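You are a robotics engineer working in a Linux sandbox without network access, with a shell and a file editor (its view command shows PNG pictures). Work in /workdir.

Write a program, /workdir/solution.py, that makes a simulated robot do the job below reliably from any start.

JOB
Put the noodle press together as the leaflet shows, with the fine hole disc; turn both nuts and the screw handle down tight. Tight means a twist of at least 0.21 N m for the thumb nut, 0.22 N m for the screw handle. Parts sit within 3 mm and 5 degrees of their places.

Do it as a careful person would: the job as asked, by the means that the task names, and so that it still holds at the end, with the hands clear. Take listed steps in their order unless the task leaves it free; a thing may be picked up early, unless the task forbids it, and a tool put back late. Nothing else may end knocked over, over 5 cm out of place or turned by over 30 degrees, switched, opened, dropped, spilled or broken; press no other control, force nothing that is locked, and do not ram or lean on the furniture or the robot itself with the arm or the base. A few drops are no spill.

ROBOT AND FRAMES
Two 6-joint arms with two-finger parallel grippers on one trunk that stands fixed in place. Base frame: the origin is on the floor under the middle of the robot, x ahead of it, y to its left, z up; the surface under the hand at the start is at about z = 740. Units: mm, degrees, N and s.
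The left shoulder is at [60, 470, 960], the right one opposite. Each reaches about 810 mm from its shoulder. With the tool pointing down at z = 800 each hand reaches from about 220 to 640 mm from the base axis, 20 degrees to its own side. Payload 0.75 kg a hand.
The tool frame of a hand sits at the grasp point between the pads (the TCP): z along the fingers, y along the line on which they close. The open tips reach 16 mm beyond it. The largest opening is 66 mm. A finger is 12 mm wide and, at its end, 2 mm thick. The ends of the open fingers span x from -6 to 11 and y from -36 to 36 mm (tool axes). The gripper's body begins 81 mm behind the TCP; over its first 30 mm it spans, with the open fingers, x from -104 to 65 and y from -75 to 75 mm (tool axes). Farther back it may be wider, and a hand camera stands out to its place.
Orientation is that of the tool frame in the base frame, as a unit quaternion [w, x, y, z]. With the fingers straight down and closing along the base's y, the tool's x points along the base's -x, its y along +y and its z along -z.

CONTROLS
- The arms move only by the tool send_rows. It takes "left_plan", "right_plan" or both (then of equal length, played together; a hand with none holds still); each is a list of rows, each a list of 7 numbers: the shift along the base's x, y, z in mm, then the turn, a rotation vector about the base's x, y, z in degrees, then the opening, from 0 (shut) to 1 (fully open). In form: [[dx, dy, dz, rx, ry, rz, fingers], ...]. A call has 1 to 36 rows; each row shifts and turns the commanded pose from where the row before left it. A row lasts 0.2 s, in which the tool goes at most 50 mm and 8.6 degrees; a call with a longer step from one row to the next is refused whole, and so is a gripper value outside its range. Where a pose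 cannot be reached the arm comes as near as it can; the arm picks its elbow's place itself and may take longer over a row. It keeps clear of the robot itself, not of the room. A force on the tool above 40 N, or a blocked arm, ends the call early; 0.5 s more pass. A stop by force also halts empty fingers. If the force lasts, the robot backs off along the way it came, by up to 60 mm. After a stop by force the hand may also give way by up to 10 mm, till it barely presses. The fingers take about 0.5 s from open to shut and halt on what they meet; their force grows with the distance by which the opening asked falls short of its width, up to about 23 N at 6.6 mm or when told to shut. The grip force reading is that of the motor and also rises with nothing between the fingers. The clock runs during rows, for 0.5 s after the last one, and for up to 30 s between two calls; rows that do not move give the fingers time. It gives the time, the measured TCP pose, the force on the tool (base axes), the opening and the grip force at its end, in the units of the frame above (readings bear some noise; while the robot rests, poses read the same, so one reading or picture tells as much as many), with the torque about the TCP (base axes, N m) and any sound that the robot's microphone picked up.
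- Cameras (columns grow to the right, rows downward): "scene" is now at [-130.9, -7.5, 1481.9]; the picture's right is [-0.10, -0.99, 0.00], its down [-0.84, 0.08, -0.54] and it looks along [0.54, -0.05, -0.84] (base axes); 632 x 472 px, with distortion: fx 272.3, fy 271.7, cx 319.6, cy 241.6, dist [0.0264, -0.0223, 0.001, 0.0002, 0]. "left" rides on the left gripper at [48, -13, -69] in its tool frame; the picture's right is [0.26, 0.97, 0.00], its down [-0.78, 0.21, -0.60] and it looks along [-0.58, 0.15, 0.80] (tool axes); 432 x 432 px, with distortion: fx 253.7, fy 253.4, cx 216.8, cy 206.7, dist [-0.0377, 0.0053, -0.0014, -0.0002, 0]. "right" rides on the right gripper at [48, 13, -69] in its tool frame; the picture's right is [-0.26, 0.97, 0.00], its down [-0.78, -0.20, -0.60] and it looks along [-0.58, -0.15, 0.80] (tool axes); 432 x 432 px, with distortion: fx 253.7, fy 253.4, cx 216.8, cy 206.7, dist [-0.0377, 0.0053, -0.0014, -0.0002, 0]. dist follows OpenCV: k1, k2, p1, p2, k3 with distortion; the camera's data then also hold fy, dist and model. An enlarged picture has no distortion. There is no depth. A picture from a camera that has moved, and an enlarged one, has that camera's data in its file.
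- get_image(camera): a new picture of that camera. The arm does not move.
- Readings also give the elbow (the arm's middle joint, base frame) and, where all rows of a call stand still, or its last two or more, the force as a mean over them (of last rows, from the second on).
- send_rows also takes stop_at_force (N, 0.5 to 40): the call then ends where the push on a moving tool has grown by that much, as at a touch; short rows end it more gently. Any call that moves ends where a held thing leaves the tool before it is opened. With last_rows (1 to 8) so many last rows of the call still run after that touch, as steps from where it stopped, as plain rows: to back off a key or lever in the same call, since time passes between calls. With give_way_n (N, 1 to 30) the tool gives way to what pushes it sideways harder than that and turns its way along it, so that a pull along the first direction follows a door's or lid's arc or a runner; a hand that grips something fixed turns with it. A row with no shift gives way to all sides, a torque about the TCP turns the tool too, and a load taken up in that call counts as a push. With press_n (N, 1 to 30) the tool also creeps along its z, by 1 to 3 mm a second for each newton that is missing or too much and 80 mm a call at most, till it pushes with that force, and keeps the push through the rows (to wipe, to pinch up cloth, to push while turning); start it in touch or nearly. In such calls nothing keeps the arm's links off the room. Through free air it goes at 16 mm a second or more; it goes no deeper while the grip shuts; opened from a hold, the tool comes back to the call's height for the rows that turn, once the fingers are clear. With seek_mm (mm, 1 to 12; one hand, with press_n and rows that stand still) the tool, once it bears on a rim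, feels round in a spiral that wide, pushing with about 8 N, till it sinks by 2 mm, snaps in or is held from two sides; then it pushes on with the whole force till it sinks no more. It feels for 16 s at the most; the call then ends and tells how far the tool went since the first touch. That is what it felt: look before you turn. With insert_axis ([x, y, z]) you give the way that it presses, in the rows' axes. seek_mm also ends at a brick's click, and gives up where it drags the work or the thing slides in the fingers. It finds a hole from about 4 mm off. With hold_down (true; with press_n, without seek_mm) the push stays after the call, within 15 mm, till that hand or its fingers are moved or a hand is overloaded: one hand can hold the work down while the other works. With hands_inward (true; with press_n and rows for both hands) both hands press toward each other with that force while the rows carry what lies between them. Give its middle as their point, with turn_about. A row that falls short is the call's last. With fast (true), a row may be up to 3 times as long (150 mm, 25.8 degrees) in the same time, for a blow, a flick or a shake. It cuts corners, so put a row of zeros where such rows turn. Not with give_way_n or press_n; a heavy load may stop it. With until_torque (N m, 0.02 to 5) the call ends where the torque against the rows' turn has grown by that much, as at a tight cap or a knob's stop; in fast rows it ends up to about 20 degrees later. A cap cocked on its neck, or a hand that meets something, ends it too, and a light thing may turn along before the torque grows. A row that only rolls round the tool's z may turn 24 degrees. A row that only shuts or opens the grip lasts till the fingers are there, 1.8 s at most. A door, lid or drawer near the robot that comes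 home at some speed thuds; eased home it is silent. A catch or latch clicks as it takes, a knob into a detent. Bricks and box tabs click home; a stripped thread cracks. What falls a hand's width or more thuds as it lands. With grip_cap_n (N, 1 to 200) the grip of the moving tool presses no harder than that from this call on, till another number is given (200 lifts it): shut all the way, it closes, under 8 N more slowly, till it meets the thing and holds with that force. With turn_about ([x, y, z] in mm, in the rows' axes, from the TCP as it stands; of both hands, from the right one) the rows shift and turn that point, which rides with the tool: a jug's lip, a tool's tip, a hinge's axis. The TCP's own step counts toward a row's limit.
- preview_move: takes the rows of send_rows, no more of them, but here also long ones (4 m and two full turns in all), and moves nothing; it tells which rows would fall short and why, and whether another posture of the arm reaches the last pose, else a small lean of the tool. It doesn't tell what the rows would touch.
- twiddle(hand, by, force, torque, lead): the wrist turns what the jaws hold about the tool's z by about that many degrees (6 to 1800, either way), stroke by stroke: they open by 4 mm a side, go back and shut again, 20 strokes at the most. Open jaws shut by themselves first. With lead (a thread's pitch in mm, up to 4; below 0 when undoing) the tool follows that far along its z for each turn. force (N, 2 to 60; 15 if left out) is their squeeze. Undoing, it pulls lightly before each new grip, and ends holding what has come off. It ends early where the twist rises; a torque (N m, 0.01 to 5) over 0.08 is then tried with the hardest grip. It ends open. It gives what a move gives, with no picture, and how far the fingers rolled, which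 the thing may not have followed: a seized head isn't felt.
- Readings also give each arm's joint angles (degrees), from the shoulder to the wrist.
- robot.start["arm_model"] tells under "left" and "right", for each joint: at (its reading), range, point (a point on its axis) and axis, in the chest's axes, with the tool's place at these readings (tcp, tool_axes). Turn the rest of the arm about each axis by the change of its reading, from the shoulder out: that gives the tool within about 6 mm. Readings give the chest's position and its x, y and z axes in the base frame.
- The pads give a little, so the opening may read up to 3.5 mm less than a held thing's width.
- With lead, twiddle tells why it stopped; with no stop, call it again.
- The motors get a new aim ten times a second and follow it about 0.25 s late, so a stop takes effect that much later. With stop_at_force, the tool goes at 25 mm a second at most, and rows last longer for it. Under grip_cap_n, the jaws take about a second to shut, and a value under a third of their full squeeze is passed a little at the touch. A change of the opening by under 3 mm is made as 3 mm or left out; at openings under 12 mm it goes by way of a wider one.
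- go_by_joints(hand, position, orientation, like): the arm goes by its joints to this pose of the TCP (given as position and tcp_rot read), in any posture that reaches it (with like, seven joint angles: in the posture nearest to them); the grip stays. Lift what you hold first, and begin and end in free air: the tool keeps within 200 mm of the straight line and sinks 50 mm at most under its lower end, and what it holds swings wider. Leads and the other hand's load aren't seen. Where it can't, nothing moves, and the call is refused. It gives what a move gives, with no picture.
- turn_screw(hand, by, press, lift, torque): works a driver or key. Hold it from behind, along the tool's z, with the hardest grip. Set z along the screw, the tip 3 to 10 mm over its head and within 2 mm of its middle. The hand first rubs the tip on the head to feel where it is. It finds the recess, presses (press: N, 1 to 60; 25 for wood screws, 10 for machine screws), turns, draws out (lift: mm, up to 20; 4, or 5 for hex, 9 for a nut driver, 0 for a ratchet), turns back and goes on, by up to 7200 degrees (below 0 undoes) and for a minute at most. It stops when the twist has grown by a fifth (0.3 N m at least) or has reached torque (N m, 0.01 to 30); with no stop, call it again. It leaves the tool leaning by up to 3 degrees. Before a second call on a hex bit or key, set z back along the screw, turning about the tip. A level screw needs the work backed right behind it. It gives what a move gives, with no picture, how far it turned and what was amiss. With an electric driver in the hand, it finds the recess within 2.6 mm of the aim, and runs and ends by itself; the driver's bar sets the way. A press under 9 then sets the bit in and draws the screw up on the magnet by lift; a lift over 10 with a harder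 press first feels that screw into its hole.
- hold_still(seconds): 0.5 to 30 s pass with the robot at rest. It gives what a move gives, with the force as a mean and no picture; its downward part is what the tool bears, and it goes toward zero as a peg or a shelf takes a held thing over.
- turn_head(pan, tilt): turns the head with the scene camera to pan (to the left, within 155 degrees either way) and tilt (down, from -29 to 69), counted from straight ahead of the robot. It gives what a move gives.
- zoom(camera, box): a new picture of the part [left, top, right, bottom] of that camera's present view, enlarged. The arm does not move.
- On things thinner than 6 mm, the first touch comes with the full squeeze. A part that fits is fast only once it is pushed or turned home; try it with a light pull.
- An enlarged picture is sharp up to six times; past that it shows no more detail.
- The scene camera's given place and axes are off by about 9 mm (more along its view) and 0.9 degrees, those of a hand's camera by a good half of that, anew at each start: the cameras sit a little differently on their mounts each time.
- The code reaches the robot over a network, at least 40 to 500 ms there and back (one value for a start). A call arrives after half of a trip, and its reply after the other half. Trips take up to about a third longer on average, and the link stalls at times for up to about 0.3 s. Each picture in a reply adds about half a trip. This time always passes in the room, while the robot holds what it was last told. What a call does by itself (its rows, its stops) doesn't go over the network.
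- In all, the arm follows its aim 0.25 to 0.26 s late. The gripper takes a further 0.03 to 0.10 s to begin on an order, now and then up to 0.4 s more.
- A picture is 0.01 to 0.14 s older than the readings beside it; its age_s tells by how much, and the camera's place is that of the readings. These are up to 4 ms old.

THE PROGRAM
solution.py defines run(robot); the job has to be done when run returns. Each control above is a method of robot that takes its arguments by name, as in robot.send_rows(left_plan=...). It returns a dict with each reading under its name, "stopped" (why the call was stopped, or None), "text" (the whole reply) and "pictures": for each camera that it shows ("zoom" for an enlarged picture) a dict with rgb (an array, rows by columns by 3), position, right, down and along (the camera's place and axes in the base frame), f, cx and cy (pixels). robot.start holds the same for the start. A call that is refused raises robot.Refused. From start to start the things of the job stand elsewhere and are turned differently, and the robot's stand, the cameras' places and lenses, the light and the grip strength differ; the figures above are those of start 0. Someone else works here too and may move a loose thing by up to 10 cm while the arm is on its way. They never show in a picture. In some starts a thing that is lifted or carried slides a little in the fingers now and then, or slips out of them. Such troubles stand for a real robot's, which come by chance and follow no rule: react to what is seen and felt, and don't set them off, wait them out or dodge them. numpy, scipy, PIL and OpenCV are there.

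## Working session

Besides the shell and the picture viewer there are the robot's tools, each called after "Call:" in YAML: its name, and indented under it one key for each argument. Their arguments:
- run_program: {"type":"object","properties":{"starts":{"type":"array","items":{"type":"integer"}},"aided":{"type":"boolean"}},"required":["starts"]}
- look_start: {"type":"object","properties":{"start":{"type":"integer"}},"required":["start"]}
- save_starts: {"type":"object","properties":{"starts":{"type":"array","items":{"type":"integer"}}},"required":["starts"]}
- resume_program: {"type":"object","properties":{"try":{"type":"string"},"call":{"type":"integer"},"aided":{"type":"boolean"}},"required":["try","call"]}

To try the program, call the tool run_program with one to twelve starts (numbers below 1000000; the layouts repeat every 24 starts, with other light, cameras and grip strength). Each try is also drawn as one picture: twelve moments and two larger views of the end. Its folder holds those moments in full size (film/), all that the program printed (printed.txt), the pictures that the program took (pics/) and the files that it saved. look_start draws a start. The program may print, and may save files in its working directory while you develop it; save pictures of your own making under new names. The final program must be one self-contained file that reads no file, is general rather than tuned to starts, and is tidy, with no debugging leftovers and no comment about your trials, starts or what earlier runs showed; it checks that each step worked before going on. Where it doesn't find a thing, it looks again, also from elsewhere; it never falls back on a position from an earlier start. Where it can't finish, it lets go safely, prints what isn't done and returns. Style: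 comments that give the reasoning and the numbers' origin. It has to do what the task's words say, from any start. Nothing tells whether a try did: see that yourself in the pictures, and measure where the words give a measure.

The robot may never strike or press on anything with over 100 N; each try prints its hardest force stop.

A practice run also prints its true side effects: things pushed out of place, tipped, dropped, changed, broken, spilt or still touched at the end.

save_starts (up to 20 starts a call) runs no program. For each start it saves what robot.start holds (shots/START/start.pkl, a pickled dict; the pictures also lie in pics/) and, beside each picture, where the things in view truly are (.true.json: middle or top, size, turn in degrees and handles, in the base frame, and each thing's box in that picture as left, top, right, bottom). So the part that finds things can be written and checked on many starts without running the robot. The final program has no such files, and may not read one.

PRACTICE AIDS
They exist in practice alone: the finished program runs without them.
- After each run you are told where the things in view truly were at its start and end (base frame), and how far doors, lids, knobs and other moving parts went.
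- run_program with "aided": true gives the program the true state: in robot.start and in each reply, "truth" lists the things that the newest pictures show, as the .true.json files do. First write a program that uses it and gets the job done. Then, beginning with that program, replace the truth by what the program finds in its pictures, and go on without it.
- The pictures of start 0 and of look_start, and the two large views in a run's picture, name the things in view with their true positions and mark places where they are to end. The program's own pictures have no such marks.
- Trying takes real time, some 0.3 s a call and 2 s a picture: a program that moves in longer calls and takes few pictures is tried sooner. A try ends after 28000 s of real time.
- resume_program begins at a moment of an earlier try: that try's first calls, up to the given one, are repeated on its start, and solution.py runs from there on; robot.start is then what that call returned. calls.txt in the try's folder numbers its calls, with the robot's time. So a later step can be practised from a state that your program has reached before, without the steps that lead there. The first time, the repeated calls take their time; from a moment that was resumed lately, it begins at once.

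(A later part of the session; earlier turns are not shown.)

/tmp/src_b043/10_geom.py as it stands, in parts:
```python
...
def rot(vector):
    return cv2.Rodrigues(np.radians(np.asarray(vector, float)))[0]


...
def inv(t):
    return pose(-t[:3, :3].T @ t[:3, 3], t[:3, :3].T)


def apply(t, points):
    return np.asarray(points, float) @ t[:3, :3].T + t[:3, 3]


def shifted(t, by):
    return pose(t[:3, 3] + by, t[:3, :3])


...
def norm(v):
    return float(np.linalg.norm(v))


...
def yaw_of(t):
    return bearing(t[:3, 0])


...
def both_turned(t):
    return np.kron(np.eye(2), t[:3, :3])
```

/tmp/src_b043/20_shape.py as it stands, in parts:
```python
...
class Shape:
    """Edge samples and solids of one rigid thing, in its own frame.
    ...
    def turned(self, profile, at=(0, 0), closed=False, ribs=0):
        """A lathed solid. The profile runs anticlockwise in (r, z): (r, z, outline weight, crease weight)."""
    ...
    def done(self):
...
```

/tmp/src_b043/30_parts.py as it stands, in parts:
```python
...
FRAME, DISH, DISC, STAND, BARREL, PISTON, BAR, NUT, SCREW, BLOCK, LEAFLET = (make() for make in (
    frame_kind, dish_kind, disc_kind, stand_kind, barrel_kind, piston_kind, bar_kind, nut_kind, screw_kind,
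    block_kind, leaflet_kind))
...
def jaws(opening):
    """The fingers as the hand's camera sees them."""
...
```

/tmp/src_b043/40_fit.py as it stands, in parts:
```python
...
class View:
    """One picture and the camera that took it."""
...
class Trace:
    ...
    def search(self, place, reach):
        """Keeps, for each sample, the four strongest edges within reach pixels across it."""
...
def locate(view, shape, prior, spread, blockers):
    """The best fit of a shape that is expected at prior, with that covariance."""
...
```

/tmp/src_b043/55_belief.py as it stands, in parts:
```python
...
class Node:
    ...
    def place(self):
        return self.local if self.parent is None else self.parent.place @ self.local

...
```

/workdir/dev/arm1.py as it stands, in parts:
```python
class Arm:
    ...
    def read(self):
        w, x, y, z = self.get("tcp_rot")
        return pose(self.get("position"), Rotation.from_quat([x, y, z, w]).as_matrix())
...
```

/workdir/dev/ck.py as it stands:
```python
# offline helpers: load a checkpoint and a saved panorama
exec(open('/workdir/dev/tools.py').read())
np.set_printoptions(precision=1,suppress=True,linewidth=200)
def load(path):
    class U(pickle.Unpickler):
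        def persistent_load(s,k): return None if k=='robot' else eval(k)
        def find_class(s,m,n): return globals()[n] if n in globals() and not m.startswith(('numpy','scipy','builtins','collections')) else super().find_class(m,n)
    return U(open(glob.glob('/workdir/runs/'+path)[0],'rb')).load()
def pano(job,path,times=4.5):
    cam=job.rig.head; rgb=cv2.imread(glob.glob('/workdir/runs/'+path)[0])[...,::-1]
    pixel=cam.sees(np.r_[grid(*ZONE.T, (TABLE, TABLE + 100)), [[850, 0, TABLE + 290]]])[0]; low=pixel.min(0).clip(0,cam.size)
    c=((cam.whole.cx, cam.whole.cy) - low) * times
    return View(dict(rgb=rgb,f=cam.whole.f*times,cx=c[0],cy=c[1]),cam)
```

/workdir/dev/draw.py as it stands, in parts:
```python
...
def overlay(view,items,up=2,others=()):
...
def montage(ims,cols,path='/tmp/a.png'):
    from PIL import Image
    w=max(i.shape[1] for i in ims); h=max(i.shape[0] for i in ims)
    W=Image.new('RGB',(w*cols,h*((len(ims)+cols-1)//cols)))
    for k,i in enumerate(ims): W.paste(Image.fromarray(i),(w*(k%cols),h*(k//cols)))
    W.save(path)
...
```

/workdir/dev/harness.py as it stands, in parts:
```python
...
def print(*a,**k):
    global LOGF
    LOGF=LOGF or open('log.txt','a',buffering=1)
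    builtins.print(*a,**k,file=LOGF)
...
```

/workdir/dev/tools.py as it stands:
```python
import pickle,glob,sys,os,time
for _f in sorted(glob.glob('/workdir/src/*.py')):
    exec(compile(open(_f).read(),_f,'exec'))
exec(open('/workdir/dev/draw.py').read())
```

```bash
cd /workdir; cat > dev/dishviews.py <<'E'
exec(open('/workdir/dev/ck.py').read())
import re
np.set_printoptions(precision=2,suppress=True)
K={k.name:k for k in list(globals().values()) if isinstance(k,Kind)}
class C: place=np.eye(4); arm=None
def view(d,n,place=None):
    e=pickle.load(open(d+'/ov/%04d.pkl'%n,'rb')); C.place=e['place'] if place is None else place
    return View(dict(rgb=cv2.imdecode(e['jpg'],1),f=e['f'],cx=e['cx'],cy=e['cy']),C),e
def groups():
  for d in sorted(glob.glob('/workdir/runs/04[23]*')):
    L=open(d+'/log.txt').read().split('\n')
    for i,l in enumerate(L):
        if 'inspected dish' in l and 'TRUTH catch' in L[i+2]:
            views=[]; j=i-1
            while 'sees' in L[j]:
                m=re.match(r'\s+\[(\d+)\] (left|right) sees dish\s+ok',L[j])
                if m: views.append(int(m[1]))
                j-=1
            f,t=(np.array(re.search(r'\[(.*?)\]',L[i+k])[1].split(','),float)[:2] for k in(1,2))
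            sc=None
            if 'ADVANCED dish True' in L[i+3] or 'ADVANCED dish True' in L[i+4]:
                m=re.search(r'\[(\d+)\] scene sees frame\s+ok','\n'.join(L[i:i+8])); sc=m and int(m[1])
            if len(views)>=2 and norm(t-f)<8: yield d,views[:2],sc,t-f,'ADVANCED screw True' in '\n'.join(L[:i])
if __name__=='__main__':
  out=[]
  for d,views,sc,tr,late in groups():
    row=[]
    for n in views+([sc] if sc else []):
        v,e=view(d,n); F=[p for k,p in e['things'] if k=='frame'][0]; D=[p for k,p in e['things'] if k=='dish'][0]
        bl=lambda name:[(K[k].shape,p) for k,p in e['things'] if k!=name]+[(jaws(o),p) for o,p in e['jaws']]
        vf=v if n==sc else view(d,n-1,e['place'])[0]
        ff=locate(vf,FRAME.shape,F,np.diag(np.square([2,2,2,.5,.5,.5] if n!=sc else [2,2,2,.1,.1,.5])),bl('frame'))
        D0=ff.place@inv(F)@D
        fd=locate(v,DISH.shape,D0,both_turned(ff.place)@np.diag(np.square([2.5,2.5,.1,.1,.1,.1]))@both_turned(ff.place).T,bl('dish'))
        fz=locate(v,DISH.shape,fd.place,np.diag(np.square([3,3,3,.1,.1,.1])),bl('dish'))
        Rz=rot((0,0,yaw_of(F))); loc=lambda p:Rz@apply(inv(ff.place),p)
        eye=loc(v.eye); slope=eye[:2]/(eye[2]-28)
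        row.append((loc(fd.place[:3,3])[:2],slope,fd.score,loc(fz.place[:3,3]),n==sc))
    print(d[14:].ljust(13),'L' if late else ' ',tr,' | '.join('%s sl %s z %.1f'%(r[0],r[1],r[3][2]) for r in row))
    out.append((d,late,tr,row))
  pickle.dump(out,open('/tmp/dv.pkl','wb'))
E
python3 dev/dishviews.py
```

```text
042_start27     [3. 0.] [ 2.71 -0.7 ] sl [-0.11 -0.28] z 15.8 | [1.85 0.17] sl [-0.74  0.03] z 15.3
042_start27     [ 2. -2.] [ 1.44 -2.74] sl [-0.11 -0.3 ] z 15.8 | [ 0.6  -2.04] sl [-0.74  0.02] z 15.4
042_start27     [1. 1.] [ 0.35 -0.09] sl [-0.12 -0.28] z 15.8 | [-0.38  0.73] sl [-0.75  0.03] z 15.3 | [-0.64 -0.04] sl [-0.83 -0.32] z 16.9
042_start27   L [1. 0.] [1.6  0.24] sl [0.46 0.11] z 15.9 | [-0.98  1.27] sl [-1.3   0.58] z 14.7
042_start35     [ 1. -2.] [ 0.77 -1.52] sl [-0.16  0.64] z 15.9 | [ 0.92 -1.07] sl [-0.66  0.51] z 16.0
042_start35     [-3.  1.] [-2.74  1.3 ] sl [-0.17  0.65] z 16.0 | [-2.68  1.82] sl [-0.67  0.55] z 16.1
042_start35     [ 2. -2.] [ 1.47 -1.5 ] sl [-0.15  0.64] z 16.2 | [ 1.48 -1.05] sl [-0.65  0.51] z 16.0 | [ 0.28 -2.97] sl [-0.81 -0.3 ] z 18.3
042_start35   L [ 2. -2.] [ 0.83 -1.17] sl [-0.15  0.62] z 16.6 | [ 1.8  -2.15] sl [-0.81  1.19] z 15.1
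042_start48     [1. 0.] [ 1.33 -0.64] sl [ 0.14 -0.65] z 14.9 | [ 1.32 -0.45] sl [ 0.15 -0.82] z 15.1 | [0.42 1.27] sl [-0.63  0.11] z 19.7
042_start48   L [1. 1.] [ 1.26 -0.97] sl [ 0.14 -0.63] z 15.8 | [ 1.59 -1.37] sl [ 0.21 -1.5 ] z 14.6
042_start49     [0. 1.] [-0.22  0.12] sl [ 0.42 -0.15] z 15.7 | [-1.16  1.27] sl [-0.76  0.12] z 15.7 | [-1.37  0.87] sl [-0.62  0.14] z 17.3
042_start5      [ 1. -2.] [ 0.63 -2.38] sl [ 0.13 -0.45] z 15.8 | [ 0.89 -0.47] sl [-0.25  0.77] z 15.2 | [ 0.32 -2.5 ] sl [-0.83 -0.34] z 16.6
042_start5    L [0. 0.] [-0.7   0.78] sl [-0.49  0.42] z 15.6 | [-0.77  1.36] sl [-1.13  0.86] z 14.7
042_start50     [-1. -2.] [-1.25 -2.45] sl [-0.05 -0.47] z 16.4 | [-0.28 -0.62] sl [0.07 0.81] z 15.2
042_start50     [0. 3.] [0.61 3.49] sl [0.27 0.17] z 15.8 | [1.18 4.09] sl [0.08 0.85] z 15.5
042_start50     [-1. -1.] [-0.71 -1.77] sl [-0.05 -0.47] z 16.4 | [0.43 0.06] sl [0.06 0.82] z 15.3 | [-1.02 -2.04] sl [-0.65 -0.16] z 16.5
042_start52     [-1. -4.] [-0.97 -2.37] sl [0.26 0.59] z 16.0 | [-1.3  -1.44] sl [-0.49  0.67] z 15.4
042_start52     [1. 2.] [0.7  2.57] sl [-0.08  0.45] z 16.4 | [0.84 0.82] sl [ 0.14 -0.79] z 15.3
042_start52     [0. 2.] [0.04 3.3 ] sl [-0.08  0.45] z 16.4 | [0.35 1.81] sl [ 0.13 -0.8 ] z 15.6
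042_start52     [ 0. -2.] [ 0.06 -0.7 ] sl [0.25 0.59] z 16.0 | [-0.53  0.35] sl [-0.47  0.69] z 15.2 | [-0.82 -0.84] sl [-0.62  0.1 ] z 17.8
042_start52   L [ 0. -2.] [ 0.72 -3.01] sl [ 0.55 -0.83] z 14.6 | [-0.09 -2.69] sl [-0.17 -1.45] z 14.8
042_start52   L [0. 1.] [ 0.13 -0.07] sl [ 0.57 -0.82] z 14.5 | [-0.21 -0.15] sl [ 0.19 -1.4 ] z 14.7
042_start54     [0. 2.] [-0.32  0.83] sl [ 0.06 -0.46] z 15.6 | [-1.    0.45] sl [-0.47 -1.34] z 14.9 | [-1.46  2.83] sl [-0.79  0.33] z 17.1
042_start54   L [-1.  2.] [0.03 1.26] sl [ 0.3  -0.33] z 16.3 | [-1.42  3.03] sl [-1.09  0.65] z 15.2
042_start54   L [1. 5.] [1.52 3.87] sl [ 0.32 -0.32] z 16.1 | [0.55 3.35] sl [-0.47 -1.34] z 14.8
042_start54   L [ 0. -1.] [ 0.68 -1.11] sl [ 0.32 -0.34] z 16.1 | [-1.16 -0.31] sl [-1.39 -0.51] z 15.5
042_start55     [0. 2.] [-0.    1.03] sl [ 0.11 -0.63] z 15.2 | [-0.08  1.58] sl [-0.39 -0.73] z 15.4 | [-0.77  2.94] sl [-0.69  0.11] z 19.7
042_start55   L [0. 2.] [-0.07  0.55] sl [ 0.11 -0.63] z 15.7 | [-0.13  0.81] sl [-0.24 -1.45] z 14.8
042_start56     [0. 0.] [-0.28 -0.05] sl [ 0.42 -0.19] z 16.0 | [-0.83 -0.24] sl [-0.42 -0.72] z 16.6 | [-1.87  1.09] sl [-0.64  0.16] z 16.9
042_start56   L [-1.  0.] [0.04 0.25] sl [ 0.42 -0.19] z 16.1 | [-1.77  0.24] sl [-1.06 -0.99] z 15.6
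043_start101    [ 0. -1.] [ 0.86 -1.12] sl [0.05 0.46] z 15.6 | [ 1.08 -0.71] sl [-0.26  0.77] z 15.7 | [ 0.17 -3.02] sl [-0.81 -0.33] z 15.2
043_start101  L [ 1. -2.] [ 0.77 -0.64] sl [0.1  0.98] z 14.9 | [0.95 0.17] sl [-0.49  1.33] z 15.2
043_start51     [ 0. -1.] [-0.97 -0.96] sl [-0.36 -0.16] z 15.1 | [-1.12 -0.6 ] sl [-0.76  0.04] z 15.3 | [-1.28 -1.22] sl [-0.78 -0.29] z 17.7
043_start51   L [ 0. -1.] [ 0.85 -0.95] sl [0.46 0.1 ] z 15.7 | [-1.8  -0.35] sl [-1.48  0.14] z 14.8
043_start57     [1. 0.] [ 0.06 -0.68] sl [ 0.08 -0.18] z 16.3 | [-1.2   0.04] sl [-0.76 -0.  ] z 15.7 | [-1.15 -0.4 ] sl [-0.83 -0.32] z 17.7
043_start57   L [1. 0.] [ 1.07 -0.05] sl [0.44 0.13] z 15.7 | [-1.49  0.68] sl [-1.5   0.04] z 15.4
043_start58     [ 1. -1.] [ 0.06 -0.75] sl [-0.39  0.05] z 15.6 | [-0.16  0.24] sl [-0.81  1.17] z 14.7 | [-0.22 -0.84] sl [-0.67  0.17] z 16.6
043_start58   L [ 1. -1.] [ 1.44 -1.82] sl [ 0.42 -0.21] z 15.9 | [-0.17 -1.52] sl [-1.1  -0.93] z 15.5
043_start72     [-1. -1.] [-1.41 -0.69] sl [0.24 0.6 ] z 15.5 | [-2.28  0.24] sl [-0.8   1.19] z 14.9
043_start72     [ 0. -2.] [-0.8  -0.85] sl [0.25 0.6 ] z 15.4 | [-1.56  0.1 ] sl [-0.78  1.19] z 14.9 | [-1.97 -1.51] sl [-0.63  0.14] z 19.6
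043_start72   L [-1. -2.] [-0.78 -3.34] sl [ 0.09 -0.65] z 15.8 | [-1.96 -3.19] sl [-1.05 -1.02] z 15.1
043_start72   L [2. 2.] [1.14 0.5 ] sl [ 0.1  -0.64] z 15.5 | [0.3  0.52] sl [-1.04 -0.99] z 15.0
043_start73     [-1. -3.] [-0.61 -3.34] sl [-0.08 -0.47] z 16.2 | [-0.02 -1.45] sl [-0.15  0.81] z 15.4
043_start73     [3. 4.] [2.73 2.13] sl [ 0.24 -0.58] z 15.4 | [2.44 2.42] sl [-0.22 -0.78] z 15.2
043_start73     [ 1. -1.] [1.67 0.24] sl [0.14 0.63] z 15.4 | [1.72 0.48] sl [-0.17  0.81] z 15.4 | [ 0.72 -1.6 ] sl [-0.63 -0.11] z 18.8
043_start73   L [ 1. -1.] [ 1.12 -1.59] sl [-0.08 -0.45] z 16.4 | [1.78 1.23] sl [-0.19  1.43] z 14.7
043_start74     [-2. -3.] [-2.76 -2.  ] sl [-0.4   0.03] z 15.1 | [-2.68 -0.92] sl [-0.82  1.18] z 14.4
043_start74     [2. 1.] [2.22 0.5 ] sl [ 0.41 -0.22] z 16.8 | [2.25 0.63] sl [-0.45 -0.7 ] z 17.1
043_start74     [ 0. -2.] [-0.44 -2.04] sl [ 0.41 -0.22] z 16.7 | [-0.34 -1.7 ] sl [-0.46 -0.7 ] z 17.2 | [-1.87 -0.72] sl [-0.67  0.19] z 17.2
043_start74   L [-1. -2.] [-0.13 -2.02] sl [ 0.4  -0.23] z 16.7 | [-2.38 -1.95] sl [-1.14 -0.95] z 16.4
043_start77     [ 0. -2.] [-0.36 -3.23] sl [ 0.14 -0.45] z 17.2 | [ 0.1 -0.8] sl [-0.26  0.78] z 15.8
043_start77     [-3.  0.] [-2.75 -0.37] sl [ 0.13 -0.44] z 17.2 | [-2.51  2.15] sl [-0.28  0.81] z 16.1
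043_start77     [-1. -1.] [-0.8  -1.59] sl [ 0.14 -0.44] z 17.3 | [-0.53  0.28] sl [-0.27  0.79] z 15.9 | [-1.08 -1.91] sl [-0.87 -0.35] z 15.0
043_start77   L [ 0. -1.] [-1.04  0.53] sl [-0.18  0.61] z 16.5 | [-1.42  1.13] sl [-0.86  1.2 ] z 15.3
043_start79     [0. 3.] [0.31 1.29] sl [ 0.11 -0.65] z 15.4 | [0.38 1.67] sl [ 0.09 -0.83] z 15.4
043_start79     [ 2. -1.] [ 2.4  -2.22] sl [ 0.12 -0.65] z 15.4 | [ 2.49 -1.89] sl [ 0.11 -0.87] z 15.5
043_start79     [0. 1.] [ 0.8  -0.55] sl [ 0.11 -0.64] z 15.3 | [ 1.01 -0.19] sl [ 0.1  -0.84] z 15.5 | [-0.19  1.25] sl [-0.7   0.11] z 18.4
043_start79   L [1. 1.] [ 0.97 -0.82] sl [ 0.11 -0.65] z 16.1 | [ 1.15 -1.  ] sl [ 0.13 -1.48] z 14.8
043_start98     [ 1. -1.] [-0.05 -1.3 ] sl [-0.58 -0.29] z 15.1 | [-0.32 -1.15] sl [-0.69 -0.28] z 15.2 | [-0.57 -1.02] sl [-0.84 -0.09] z 17.4
```

```bash
cd /workdir; cat > /tmp/reg.py <<'E'
import pickle,numpy as np
np.set_printoptions(precision=2,suppress=True)
out=pickle.load(open('/tmp/dv.pkl','rb'))
for scene in (False,True):
  for col,name in((0,'fixed z'),(3,'free z')):
    A=[];b=[]
    for d,late,tr,row in out:
        for r in row:
            if r[4]==scene:
                for k in (0,1): A.append([r[1][k],k==0,k==1, r[1][k]/np.hypot(*r[1])]); b.append(r[col][k]-tr[k])
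    A=np.array(A,float);b=np.array(b)
    for cols in ([0],[3],[0,3],[0,1,2]):
        x=np.linalg.lstsq(A[:,cols],b,rcond=None)[0]; print(scene,name,cols,x,'sd %.2f -> %.2f'%(np.sqrt((b**2).mean()),(b-A[:,cols]@x).std()))
# between-view differences: free of the truth's rounding
A=[];b=[]
for d,late,tr,row in out:
    r,s=row[:2]
    for k in (0,1): A.append([r[1][k]-s[1][k], r[1][k]/np.hypot(*r[1])-s[1][k]/np.hypot(*s[1])]); b.append(r[0][k]-s[0][k])
A=np.array(A);b=np.array(b)
for cols in([0],[1],[0,1]):
    x=np.linalg.lstsq(A[:,cols],b,rcond=None)[0]; print('diff',cols,x,'sd %.2f -> %.2f'%(b.std(),(b-A[:,cols]@x).std()))
E
python3 /tmp/reg.py
```

```text
False fixed z [0] [1.26] sd 0.99 -> 0.57
False fixed z [3] [1.1] sd 0.99 -> 0.60
False fixed z [0, 3] [0.87 0.39] sd 0.99 -> 0.56
False fixed z [0, 1, 2] [1.28 0.04 0.11] sd 0.99 -> 0.57
False free z [0] [2.07] sd 1.44 -> 0.60
False free z [3] [1.82] sd 1.44 -> 0.66
False free z [0, 3] [1.32 0.74] sd 1.44 -> 0.56
False free z [0, 1, 2] [2.09 0.04 0.07] sd 1.44 -> 0.59
True fixed z [0] [1.61] sd 1.11 -> 0.68
True fixed z [3] [1.24] sd 1.11 -> 0.68
True fixed z [0, 3] [0.75 0.66] sd 1.11 -> 0.68
True fixed z [0, 1, 2] [2.92 1.05 0.13] sd 1.11 -> 0.65
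True free z [0] [4.71] sd 2.74 -> 0.97
True free z [3] [3.66] sd 2.74 -> 0.88
True free z [0, 3] [-0.7  4.2] sd 2.74 -> 0.88
True free z [0, 1, 2] [ 4.58 -0.11  0.07] sd 2.74 -> 0.97
diff [0] [1.03] sd 0.99 -> 0.46
diff [1] [0.91] sd 0.99 -> 0.49
diff [0, 1] [0.45 0.56] sd 0.99 -> 0.43
```

```bash
cd /workdir; ls shots | head -3; python3 - <<'E'
import json,glob
f=sorted(glob.glob('/workdir/shots/0/**/*scene*.true.json',recursive=True))[0]
d=json.load(open(f))
for t in (d if isinstance(d,list) else d.get('things',d)): print(t)
E
grep -h "TRUTH catch dish" runs/04[23]*/log.txt | sed 's/.*, \([0-9]*\)\].*/\1/' | sort | uniq -c;  grep -h "TRUTH press frame" runs/04[23]*/log.txt | sed 's/.*, \([0-9]*\)\].*/\1/' | sort | uniq -c
```

```text
0
1
10
{'name': 'press frame', 'centre': [466.0, -44.0, 850.0], 'size': [190.0, 130.0, 220.0], 'yaw': -123.0, 'tilt': 0, 'foot_top_z': [740.0, 960.0], 'box': [280, 170, 346, 237]}
{'name': 'catch dish', 'centre': [427.0, 390.0, 748.0], 'size': [99.0, 102.0, 17.0], 'yaw': -143.0, 'tilt': 0, 'foot_top_z': [740.0, 757.0], 'box': [163, 218, 197, 244]}
{'name': 'fine hole disc', 'centre': [300.0, 240.0, 753.0], 'size': [51.0, 51.0, 3.0], 'yaw': -90.0, 'tilt': 0, 'foot_top_z': [752.0, 755.0], 'box': [216, 254, 233, 269]}
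{'name': 'press barrel', 'centre': [298.0, 62.0, 770.0], 'size': [50.0, 50.0, 60.0], 'yaw': 52.0, 'tilt': 0, 'foot_top_z': [740.0, 800.0], 'box': [273, 242, 293, 266]}
{'name': 'press piston', 'centre': [324.0, -210.0, 777.0], 'size': [42.0, 42.0, 75.0], 'yaw': 111.0, 'tilt': 0, 'foot_top_z': [740.0, 815.0], 'box': [362, 229, 376, 250]}
{'name': 'cross bar', 'centre': [456.0, -425.0, 751.0], 'size': [184.0, 30.0, 22.0], 'yaw': -172.0, 'tilt': 0, 'foot_top_z': [740.0, 762.0], 'box': [407, 186, 440, 228]}
{'name': 'thumb nut', 'centre': [421.0, -228.0, 748.0], 'size': [30.0, 29.0, 16.0], 'yaw': 3.0, 'tilt': 0, 'foot_top_z': [740.0, 756.0], 'box': [365, 214, 374, 223]}
{'name': 'thumb nut', 'centre': [317.0, -88.0, 748.0], 'size': [30.0, 29.0, 16.0], 'yaw': -164.0, 'tilt': 0, 'foot_top_z': [740.0, 756.0], 'box': [327, 243, 337, 253]}
{'name': 'screw handle', 'centre': [289.0, -315.0, 752.0], 'size': [62.0, 22.0, 99.0], 'yaw': 161.0, 'tilt': 93, 'foot_top_z': [738.0, 765.0], 'box': [388, 238, 422, 256]}
{'name': 'star disc', 'centre': [300.0, 140.0, 753.0], 'size': [49.0, 49.0, 3.0], 'yaw': -90.0, 'tilt': 0, 'foot_top_z': [752.0, 755.0], 'box': [249, 252, 266, 266]}
      1     TRUTH catch dish [320.0, -99.0, 762.0] 140.0 0 [754.0, 771.0]
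      1     TRUTH catch dish [321.0, -93.0, 762.0] 141.0 0 [754.0, 771.0]
      1     TRUTH catch dish [321.0, -94.0, 762.0] 142.0 0 [754.0, 771.0]
      1     TRUTH catch dish [321.0, -97.0, 762.0] 142.0 0 [754.0, 771.0]
      1     TRUTH catch dish [321.0, -97.0, 762.0] 143.0 0 [754.0, 771.0]
      1     TRUTH catch dish [322.0, -93.0, 762.0] 142.0 0 [754.0, 771.0]
      1     TRUTH catch dish [330.0, -87.0, 762.0] 31.0 0 [754.0, 771.0]
      1     TRUTH catch dish [330.0, -87.0, 762.0] 32.0 0 [754.0, 771.0]
      1     TRUTH catch dish [334.0, -92.0, 762.0] -48.0 0 [754.0, 771.0]
      1     TRUTH catch dish [336.0, -114.0, 762.0] -13.0 0 [754.0, 771.0]
      1     TRUTH catch dish [336.0, -116.0, 762.0] -12.0 0 [754.0, 771.0]
      1     TRUTH catch dish [337.0, -115.0, 762.0] -12.0 0 [754.0, 771.0]
      1     TRUTH catch dish [339.0, -112.0, 762.0] -11.0 0 [754.0, 771.0]
      1     TRUTH catch dish [339.0, 80.0, 762.0] -70.0 0 [754.0, 771.0]
      2     TRUTH catch dish [341.0, 82.0, 762.0] -68.0 0 [754.0, 771.0]
      1     TRUTH catch dish [343.0, 87.0, 762.0] -67.0 0 [754.0, 771.0]
      2     TRUTH catch dish [349.0, -113.0, 762.0] 157.0 0 [754.0, 771.0]
      1     TRUTH catch dish [359.0, 110.0, 762.0] 37.0 0 [754.0, 771.0]
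      1     TRUTH catch dish [359.0, 111.0, 762.0] 39.0 0 [754.0, 771.0]
      1     TRUTH catch dish [360.0, 115.0, 762.0] 38.0 0 [754.0, 771.0]
      1     TRUTH catch dish [366.0, -86.0, 762.0] 128.0 0 [754.0, 771.0]
      2     TRUTH catch dish [366.0, -87.0, 762.0] 18.0 0 [754.0, 771.0]
      1     TRUTH catch dish [366.0, -88.0, 762.0] 128.0 0 [754.0, 771.0]
      1     TRUTH catch dish [367.0, -89.0, 762.0] 128.0 0 [754.0, 771.0]
      1     TRUTH catch dish [368.0, -90.0, 762.0] 129.0 0 [754.0, 771.0]
      1     TRUTH catch dish [370.0, -135.0, 762.0] 95.0 0 [754.0, 771.0]
      1     TRUTH catch dish [371.0, -134.0, 762.0] 96.0 0 [754.0, 771.0]
      1     TRUTH catch dish [372.0, -134.0, 762.0] 96.0 0 [754.0, 771.0]
      1     TRUTH catch dish [374.0, -131.0, 762.0] 95.0 0 [754.0, 771.0]
      2     TRUTH catch dish [375.0, -132.0, 762.0] -143.0 0 [754.0, 771.0]
      1     TRUTH catch dish [451.0, 227.0, 762.0] 82.0 0 [754.0, 771.0]
      1     TRUTH catch dish [451.0, 507.0, 762.0] 95.0 0 [754.0, 771.0]
      1     TRUTH catch dish [452.0, 228.0, 762.0] 83.0 0 [754.0, 771.0]
      1     TRUTH catch dish [453.0, 237.0, 762.0] -87.0 0 [754.0, 771.0]
      1     TRUTH catch dish [454.0, 238.0, 762.0] -86.0 0 [754.0, 771.0]
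      1     TRUTH catch dish [455.0, 235.0, 762.0] -87.0 0 [754.0, 771.0]
      1     TRUTH catch dish [456.0, 237.0, 762.0] -85.0 0 [754.0, 771.0]
      1     TRUTH catch dish [458.0, -267.0, 762.0] -101.0 0 [754.0, 771.0]
      1     TRUTH catch dish [459.0, -267.0, 762.0] -101.0 0 [754.0, 771.0]
      1     TRUTH catch dish [459.0, -270.0, 762.0] -107.0 0 [754.0, 771.0]
      1     TRUTH catch dish [460.0, -264.0, 762.0] -110.0 0 [754.0, 771.0]
      1     TRUTH catch dish [462.0, 245.0, 762.0] 78.0 0 [754.0, 771.0]
      1     TRUTH catch dish [466.0, 242.0, 762.0] 75.0 0 [754.0, 771.0]
      1     TRUTH catch dish [466.0, 244.0, 762.0] 79.0 0 [754.0, 771.0]
      1     TRUTH catch dish [467.0, 242.0, 762.0] 78.0 0 [754.0, 771.0]
      2     TRUTH catch dish [475.0, 258.0, 762.0] -24.0 0 [754.0, 771.0]
      1     TRUTH catch dish [476.0, 244.0, 762.0] -176.0 0 [754.0, 771.0]
      1     TRUTH catch dish [477.0, 262.0, 762.0] -23.0 0 [754.0, 771.0]
      2     TRUTH catch dish [479.0, 261.0, 762.0] -23.0 0 [754.0, 771.0]
      1     TRUTH catch dish [480.0, 247.0, 762.0] -174.0 0 [754.0, 771.0]
      1     TRUTH catch dish [480.0, 260.0, 762.0] -23.0 0 [754.0, 771.0]
      1     TRUTH catch dish [481.0, 254.0, 762.0] -16.0 0 [754.0, 771.0]
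      1     TRUTH catch dish [493.0, 71.0, 762.0] 53.0 0 [754.0, 771.0]
      7     TRUTH press frame [321.0, -95.0, 850.0] -151.0 0 [740.0, 960.0]
      2     TRUTH press frame [329.0, -87.0, 850.0] -170.0 0 [740.0, 960.0]
      1     TRUTH press frame [329.0, -88.0, 850.0] -170.0 0 [740.0, 960.0]
     14     TRUTH press frame [334.0, -93.0, 850.0] 77.0 0 [740.0, 960.0]
      2     TRUTH press frame [337.0, -113.0, 850.0] 173.0 0 [740.0, 960.0]
      2     TRUTH press frame [337.0, -114.0, 850.0] 174.0 0 [740.0, 960.0]
      5     TRUTH press frame [340.0, 83.0, 850.0] -13.0 0 [740.0, 960.0]
      1     TRUTH press frame [349.0, -113.0, 850.0] -130.0 0 [740.0, 960.0]
      2     TRUTH press frame [350.0, -113.0, 850.0] -130.0 0 [740.0, 960.0]
      4     TRUTH press frame [360.0, 112.0, 850.0] -24.0 0 [740.0, 960.0]
      5     TRUTH press frame [366.0, -89.0, 850.0] -173.0 0 [740.0, 960.0]
      1     TRUTH press frame [366.0, -90.0, 850.0] -173.0 0 [740.0, 960.0]
      5     TRUTH press frame [372.0, -132.0, 850.0] -137.0 0 [740.0, 960.0]
      3     TRUTH press frame [374.0, -131.0, 850.0] -129.0 0 [740.0, 960.0]
      1     TRUTH press frame [451.0, 228.0, 850.0] 89.0 0 [740.0, 960.0]
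      1     TRUTH press frame [451.0, 507.0, 850.0] 61.0 0 [740.0, 960.0]
      2     TRUTH press frame [452.0, 229.0, 850.0] 90.0 0 [740.0, 960.0]
      1     TRUTH press frame [452.0, 237.0, 850.0] 88.0 0 [740.0, 960.0]
      4     TRUTH press frame [453.0, 237.0, 850.0] 88.0 0 [740.0, 960.0]
      5     TRUTH press frame [459.0, -269.0, 850.0] -155.0 0 [740.0, 960.0]
      1     TRUTH press frame [464.0, 246.0, 850.0] -150.0 0 [740.0, 960.0]
      3     TRUTH press frame [465.0, 244.0, 850.0] -151.0 0 [740.0, 960.0]
      1     TRUTH press frame [474.0, 260.0, 850.0] -8.0 0 [740.0, 960.0]
      1     TRUTH press frame [475.0, 244.0, 850.0] -82.0 0 [740.0, 960.0]
      2     TRUTH press frame [475.0, 259.0, 850.0] -8.0 0 [740.0, 960.0]
      1     TRUTH press frame [479.0, 246.0, 850.0] -80.0 0 [740.0, 960.0]
      1     TRUTH press frame [479.0, 247.0, 850.0] -80.0 0 [740.0, 960.0]
      1     TRUTH press frame [479.0, 262.0, 850.0] -9.0 0 [740.0, 960.0]
      2     TRUTH press frame [480.0, 256.0, 850.0] -3.0 0 [740.0, 960.0]
      4     TRUTH press frame [480.0, 262.0, 850.0] -9.0 0 [740.0, 960.0]
      1     TRUTH press frame [492.0, 72.0, 850.0] -56.0 0 [740.0, 960.0]
```

```bash
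cd /workdir; cat > dev/dishov.py <<'E'
exec(open('/workdir/dev/dishviews.py').read().split("if __name__")[0])
ims=[]
for d,views,sc,tr,late in groups():
    if late and d.endswith(('043_start57','043_start73')):
      for n in views:
        v,e=view(d,n); F=[p for k,p in e['things'] if k=='frame'][0]; D=[p for k,p in e['things'] if k=='dish'][0]
        bl=lambda name:[(K[k].shape,p) for k,p in e['things'] if k!=name]+[(jaws(o),p) for o,p in e['jaws']]
        vf=view(d,n-1,e['place'])[0]
        ff=locate(vf,FRAME.shape,F,np.diag(np.square([2,2,2,.5,.5,.5])),bl('frame'))
        fd=locate(v,DISH.shape,ff.place@inv(F)@D,np.diag(np.square([3,3,3,.1,.1,.1])),bl('dish'))
        it=[(FRAME.shape,ff.place),(DISH.shape,fd.place)]
        ims.append(overlay(v,it,2,it+bl('frame')[:0]+[b for b in bl('frame') if b[0] is not DISH.shape]))
montage(ims,2)
E
python3 dev/dishov.py && echo ok
```

```text
ok
```

View /tmp/a.png

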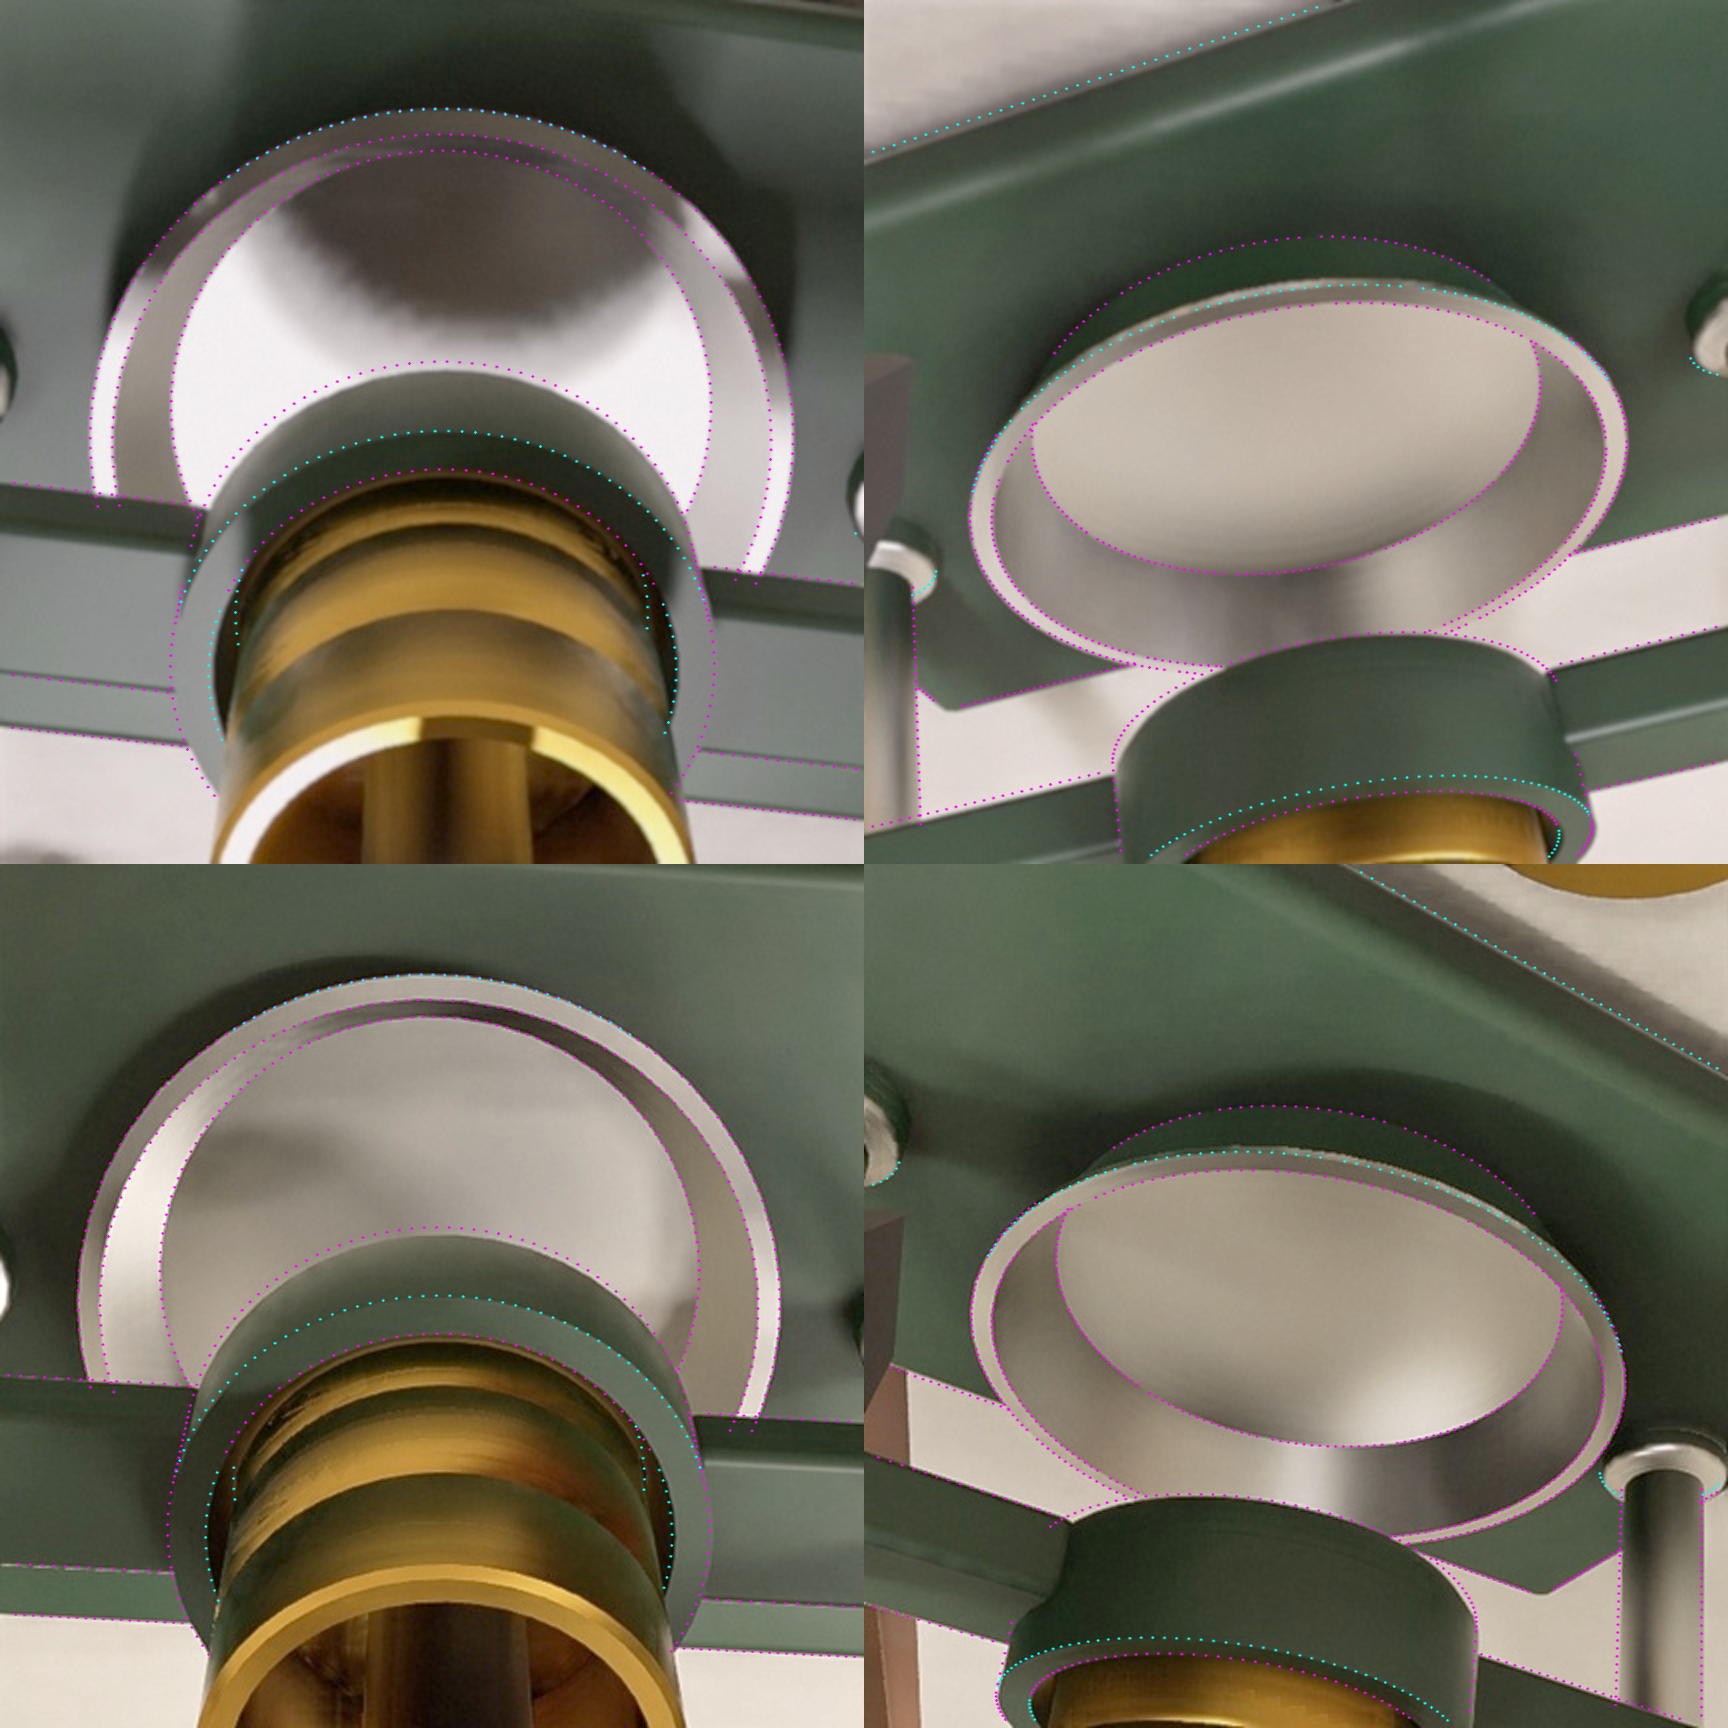

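```bash
cd /workdir; cat > dev/dishcal.py <<'E'
exec(open('/workdir/dev/dishviews.py').read().split("if __name__")[0])
data=[]
for d,views,sc,tr,late in groups():
    row=[]
    for n in views:
        v,e=view(d,n); F=[p for k,p in e['things'] if k=='frame'][0]; D=[p for k,p in e['things'] if k=='dish'][0]
        bl=lambda name:[(K[k].shape,p) for k,p in e['things'] if k!=name]+[(jaws(o),p) for o,p in e['jaws']]
        ff=locate(view(d,n-1,e['place'])[0],FRAME.shape,F,np.diag(np.square([2,2,2,.5,.5,.5])),bl('frame'))
        fz=locate(v,DISH.shape,ff.place@inv(F)@D,np.diag(np.square([3,3,3,.1,.1,.1])),bl('dish'))
        row.append((v,ff.place,fz.place,bl('dish'),rot((0,0,yaw_of(F)))))
    data.append((tr,row))
def shape(s,dz,dzb):
    S=Shape(); S.turned([(0,0,0,0),(41.4*s,0,1,0),(50.35*s,16.1+dz,1,0),(50.5*s,17+dz,1,.5),(47.35*s,17+dz,1,1),(40.6*s,1.2+dzb,0,1),(0,1.2+dzb,0,0)]); return S.done()
for s,dz,dzb in eval(sys.argv[1]):
    S=shape(s,dz,dzb); A=[];b=[];Z=[];SC=[];M=[]
    for tr,row in data:
        est=[]
        for v,F,D,bl,Rz in row:
            loc=lambda p:Rz@apply(inv(F),p); eye=loc(v.eye); slope=eye[:2]/(eye[2]-28)
            fz=locate(v,S,D,np.diag(np.square([3,3,3,.1,.1,.1])),bl)
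            z=loc(fz.place[:3,3])[2]; sight=v.eye-fz.place[:3,3]
            D0=shifted(fz.place,sight*(14-z)/(sight@F[:3,2]))
            fd=locate(v,S,D0,both_turned(F)@np.diag(np.square([2.5,2.5,.1,.1,.1,.1]))@both_turned(F).T,bl)
            A+=list(slope); b+=list(loc(fd.place[:3,3])[:2]-tr); Z.append(z); SC.append(fd.score); est.append(loc(fd.place[:3,3])[:2])
        M.append([*(np.mean(est,0)-tr),*(est[0]-est[1])])
    A=np.array(A);b=np.array(b);M=np.array(M)
    print(s,dz,dzb,'slope bias %.2f rms %.2f free z %.2f sd %.2f score %.3f'%(A@b/(A@A),np.sqrt((b**2).mean()),np.mean(Z),np.std(Z),np.mean(SC)),'pair mean rms, diff rms',np.sqrt((M**2).mean(0)))
E
time python3 dev/dishcal.py "[(1,0,0),(1.013,-1,-1),(1.013,-1,-.5),(1.01,-1,-1),(1.016,-1.2,-1.1)]"
```

```text
1 0 0 slope bias 1.19 rms 0.96 free z 15.67 sd 0.62 score 0.607 pair mean rms, diff rms [0.65 0.97 0.9  1.03]
1.013 -1 -1 slope bias -0.13 rms 0.55 free z 14.17 sd 0.44 score 0.855 pair mean rms, diff rms [0.5  0.48 0.51 0.49]
1.013 -1 -0.5 slope bias -0.11 rms 0.55 free z 14.15 sd 0.47 score 0.796 pair mean rms, diff rms [0.5  0.48 0.49 0.49]
1.01 -1 -1 slope bias 0.02 rms 0.55 free z 14.75 sd 0.42 score 0.794 pair mean rms, diff rms [0.49 0.49 0.48 0.51]
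1.016 -1.2 -1.1 slope bias -0.42 rms 0.61 free z 13.79 sd 0.52 score 0.832 pair mean rms, diff rms [0.51 0.53 0.68 0.58]
real	3m9.866s
user	3m9.786s
sys	0m0.826s
```

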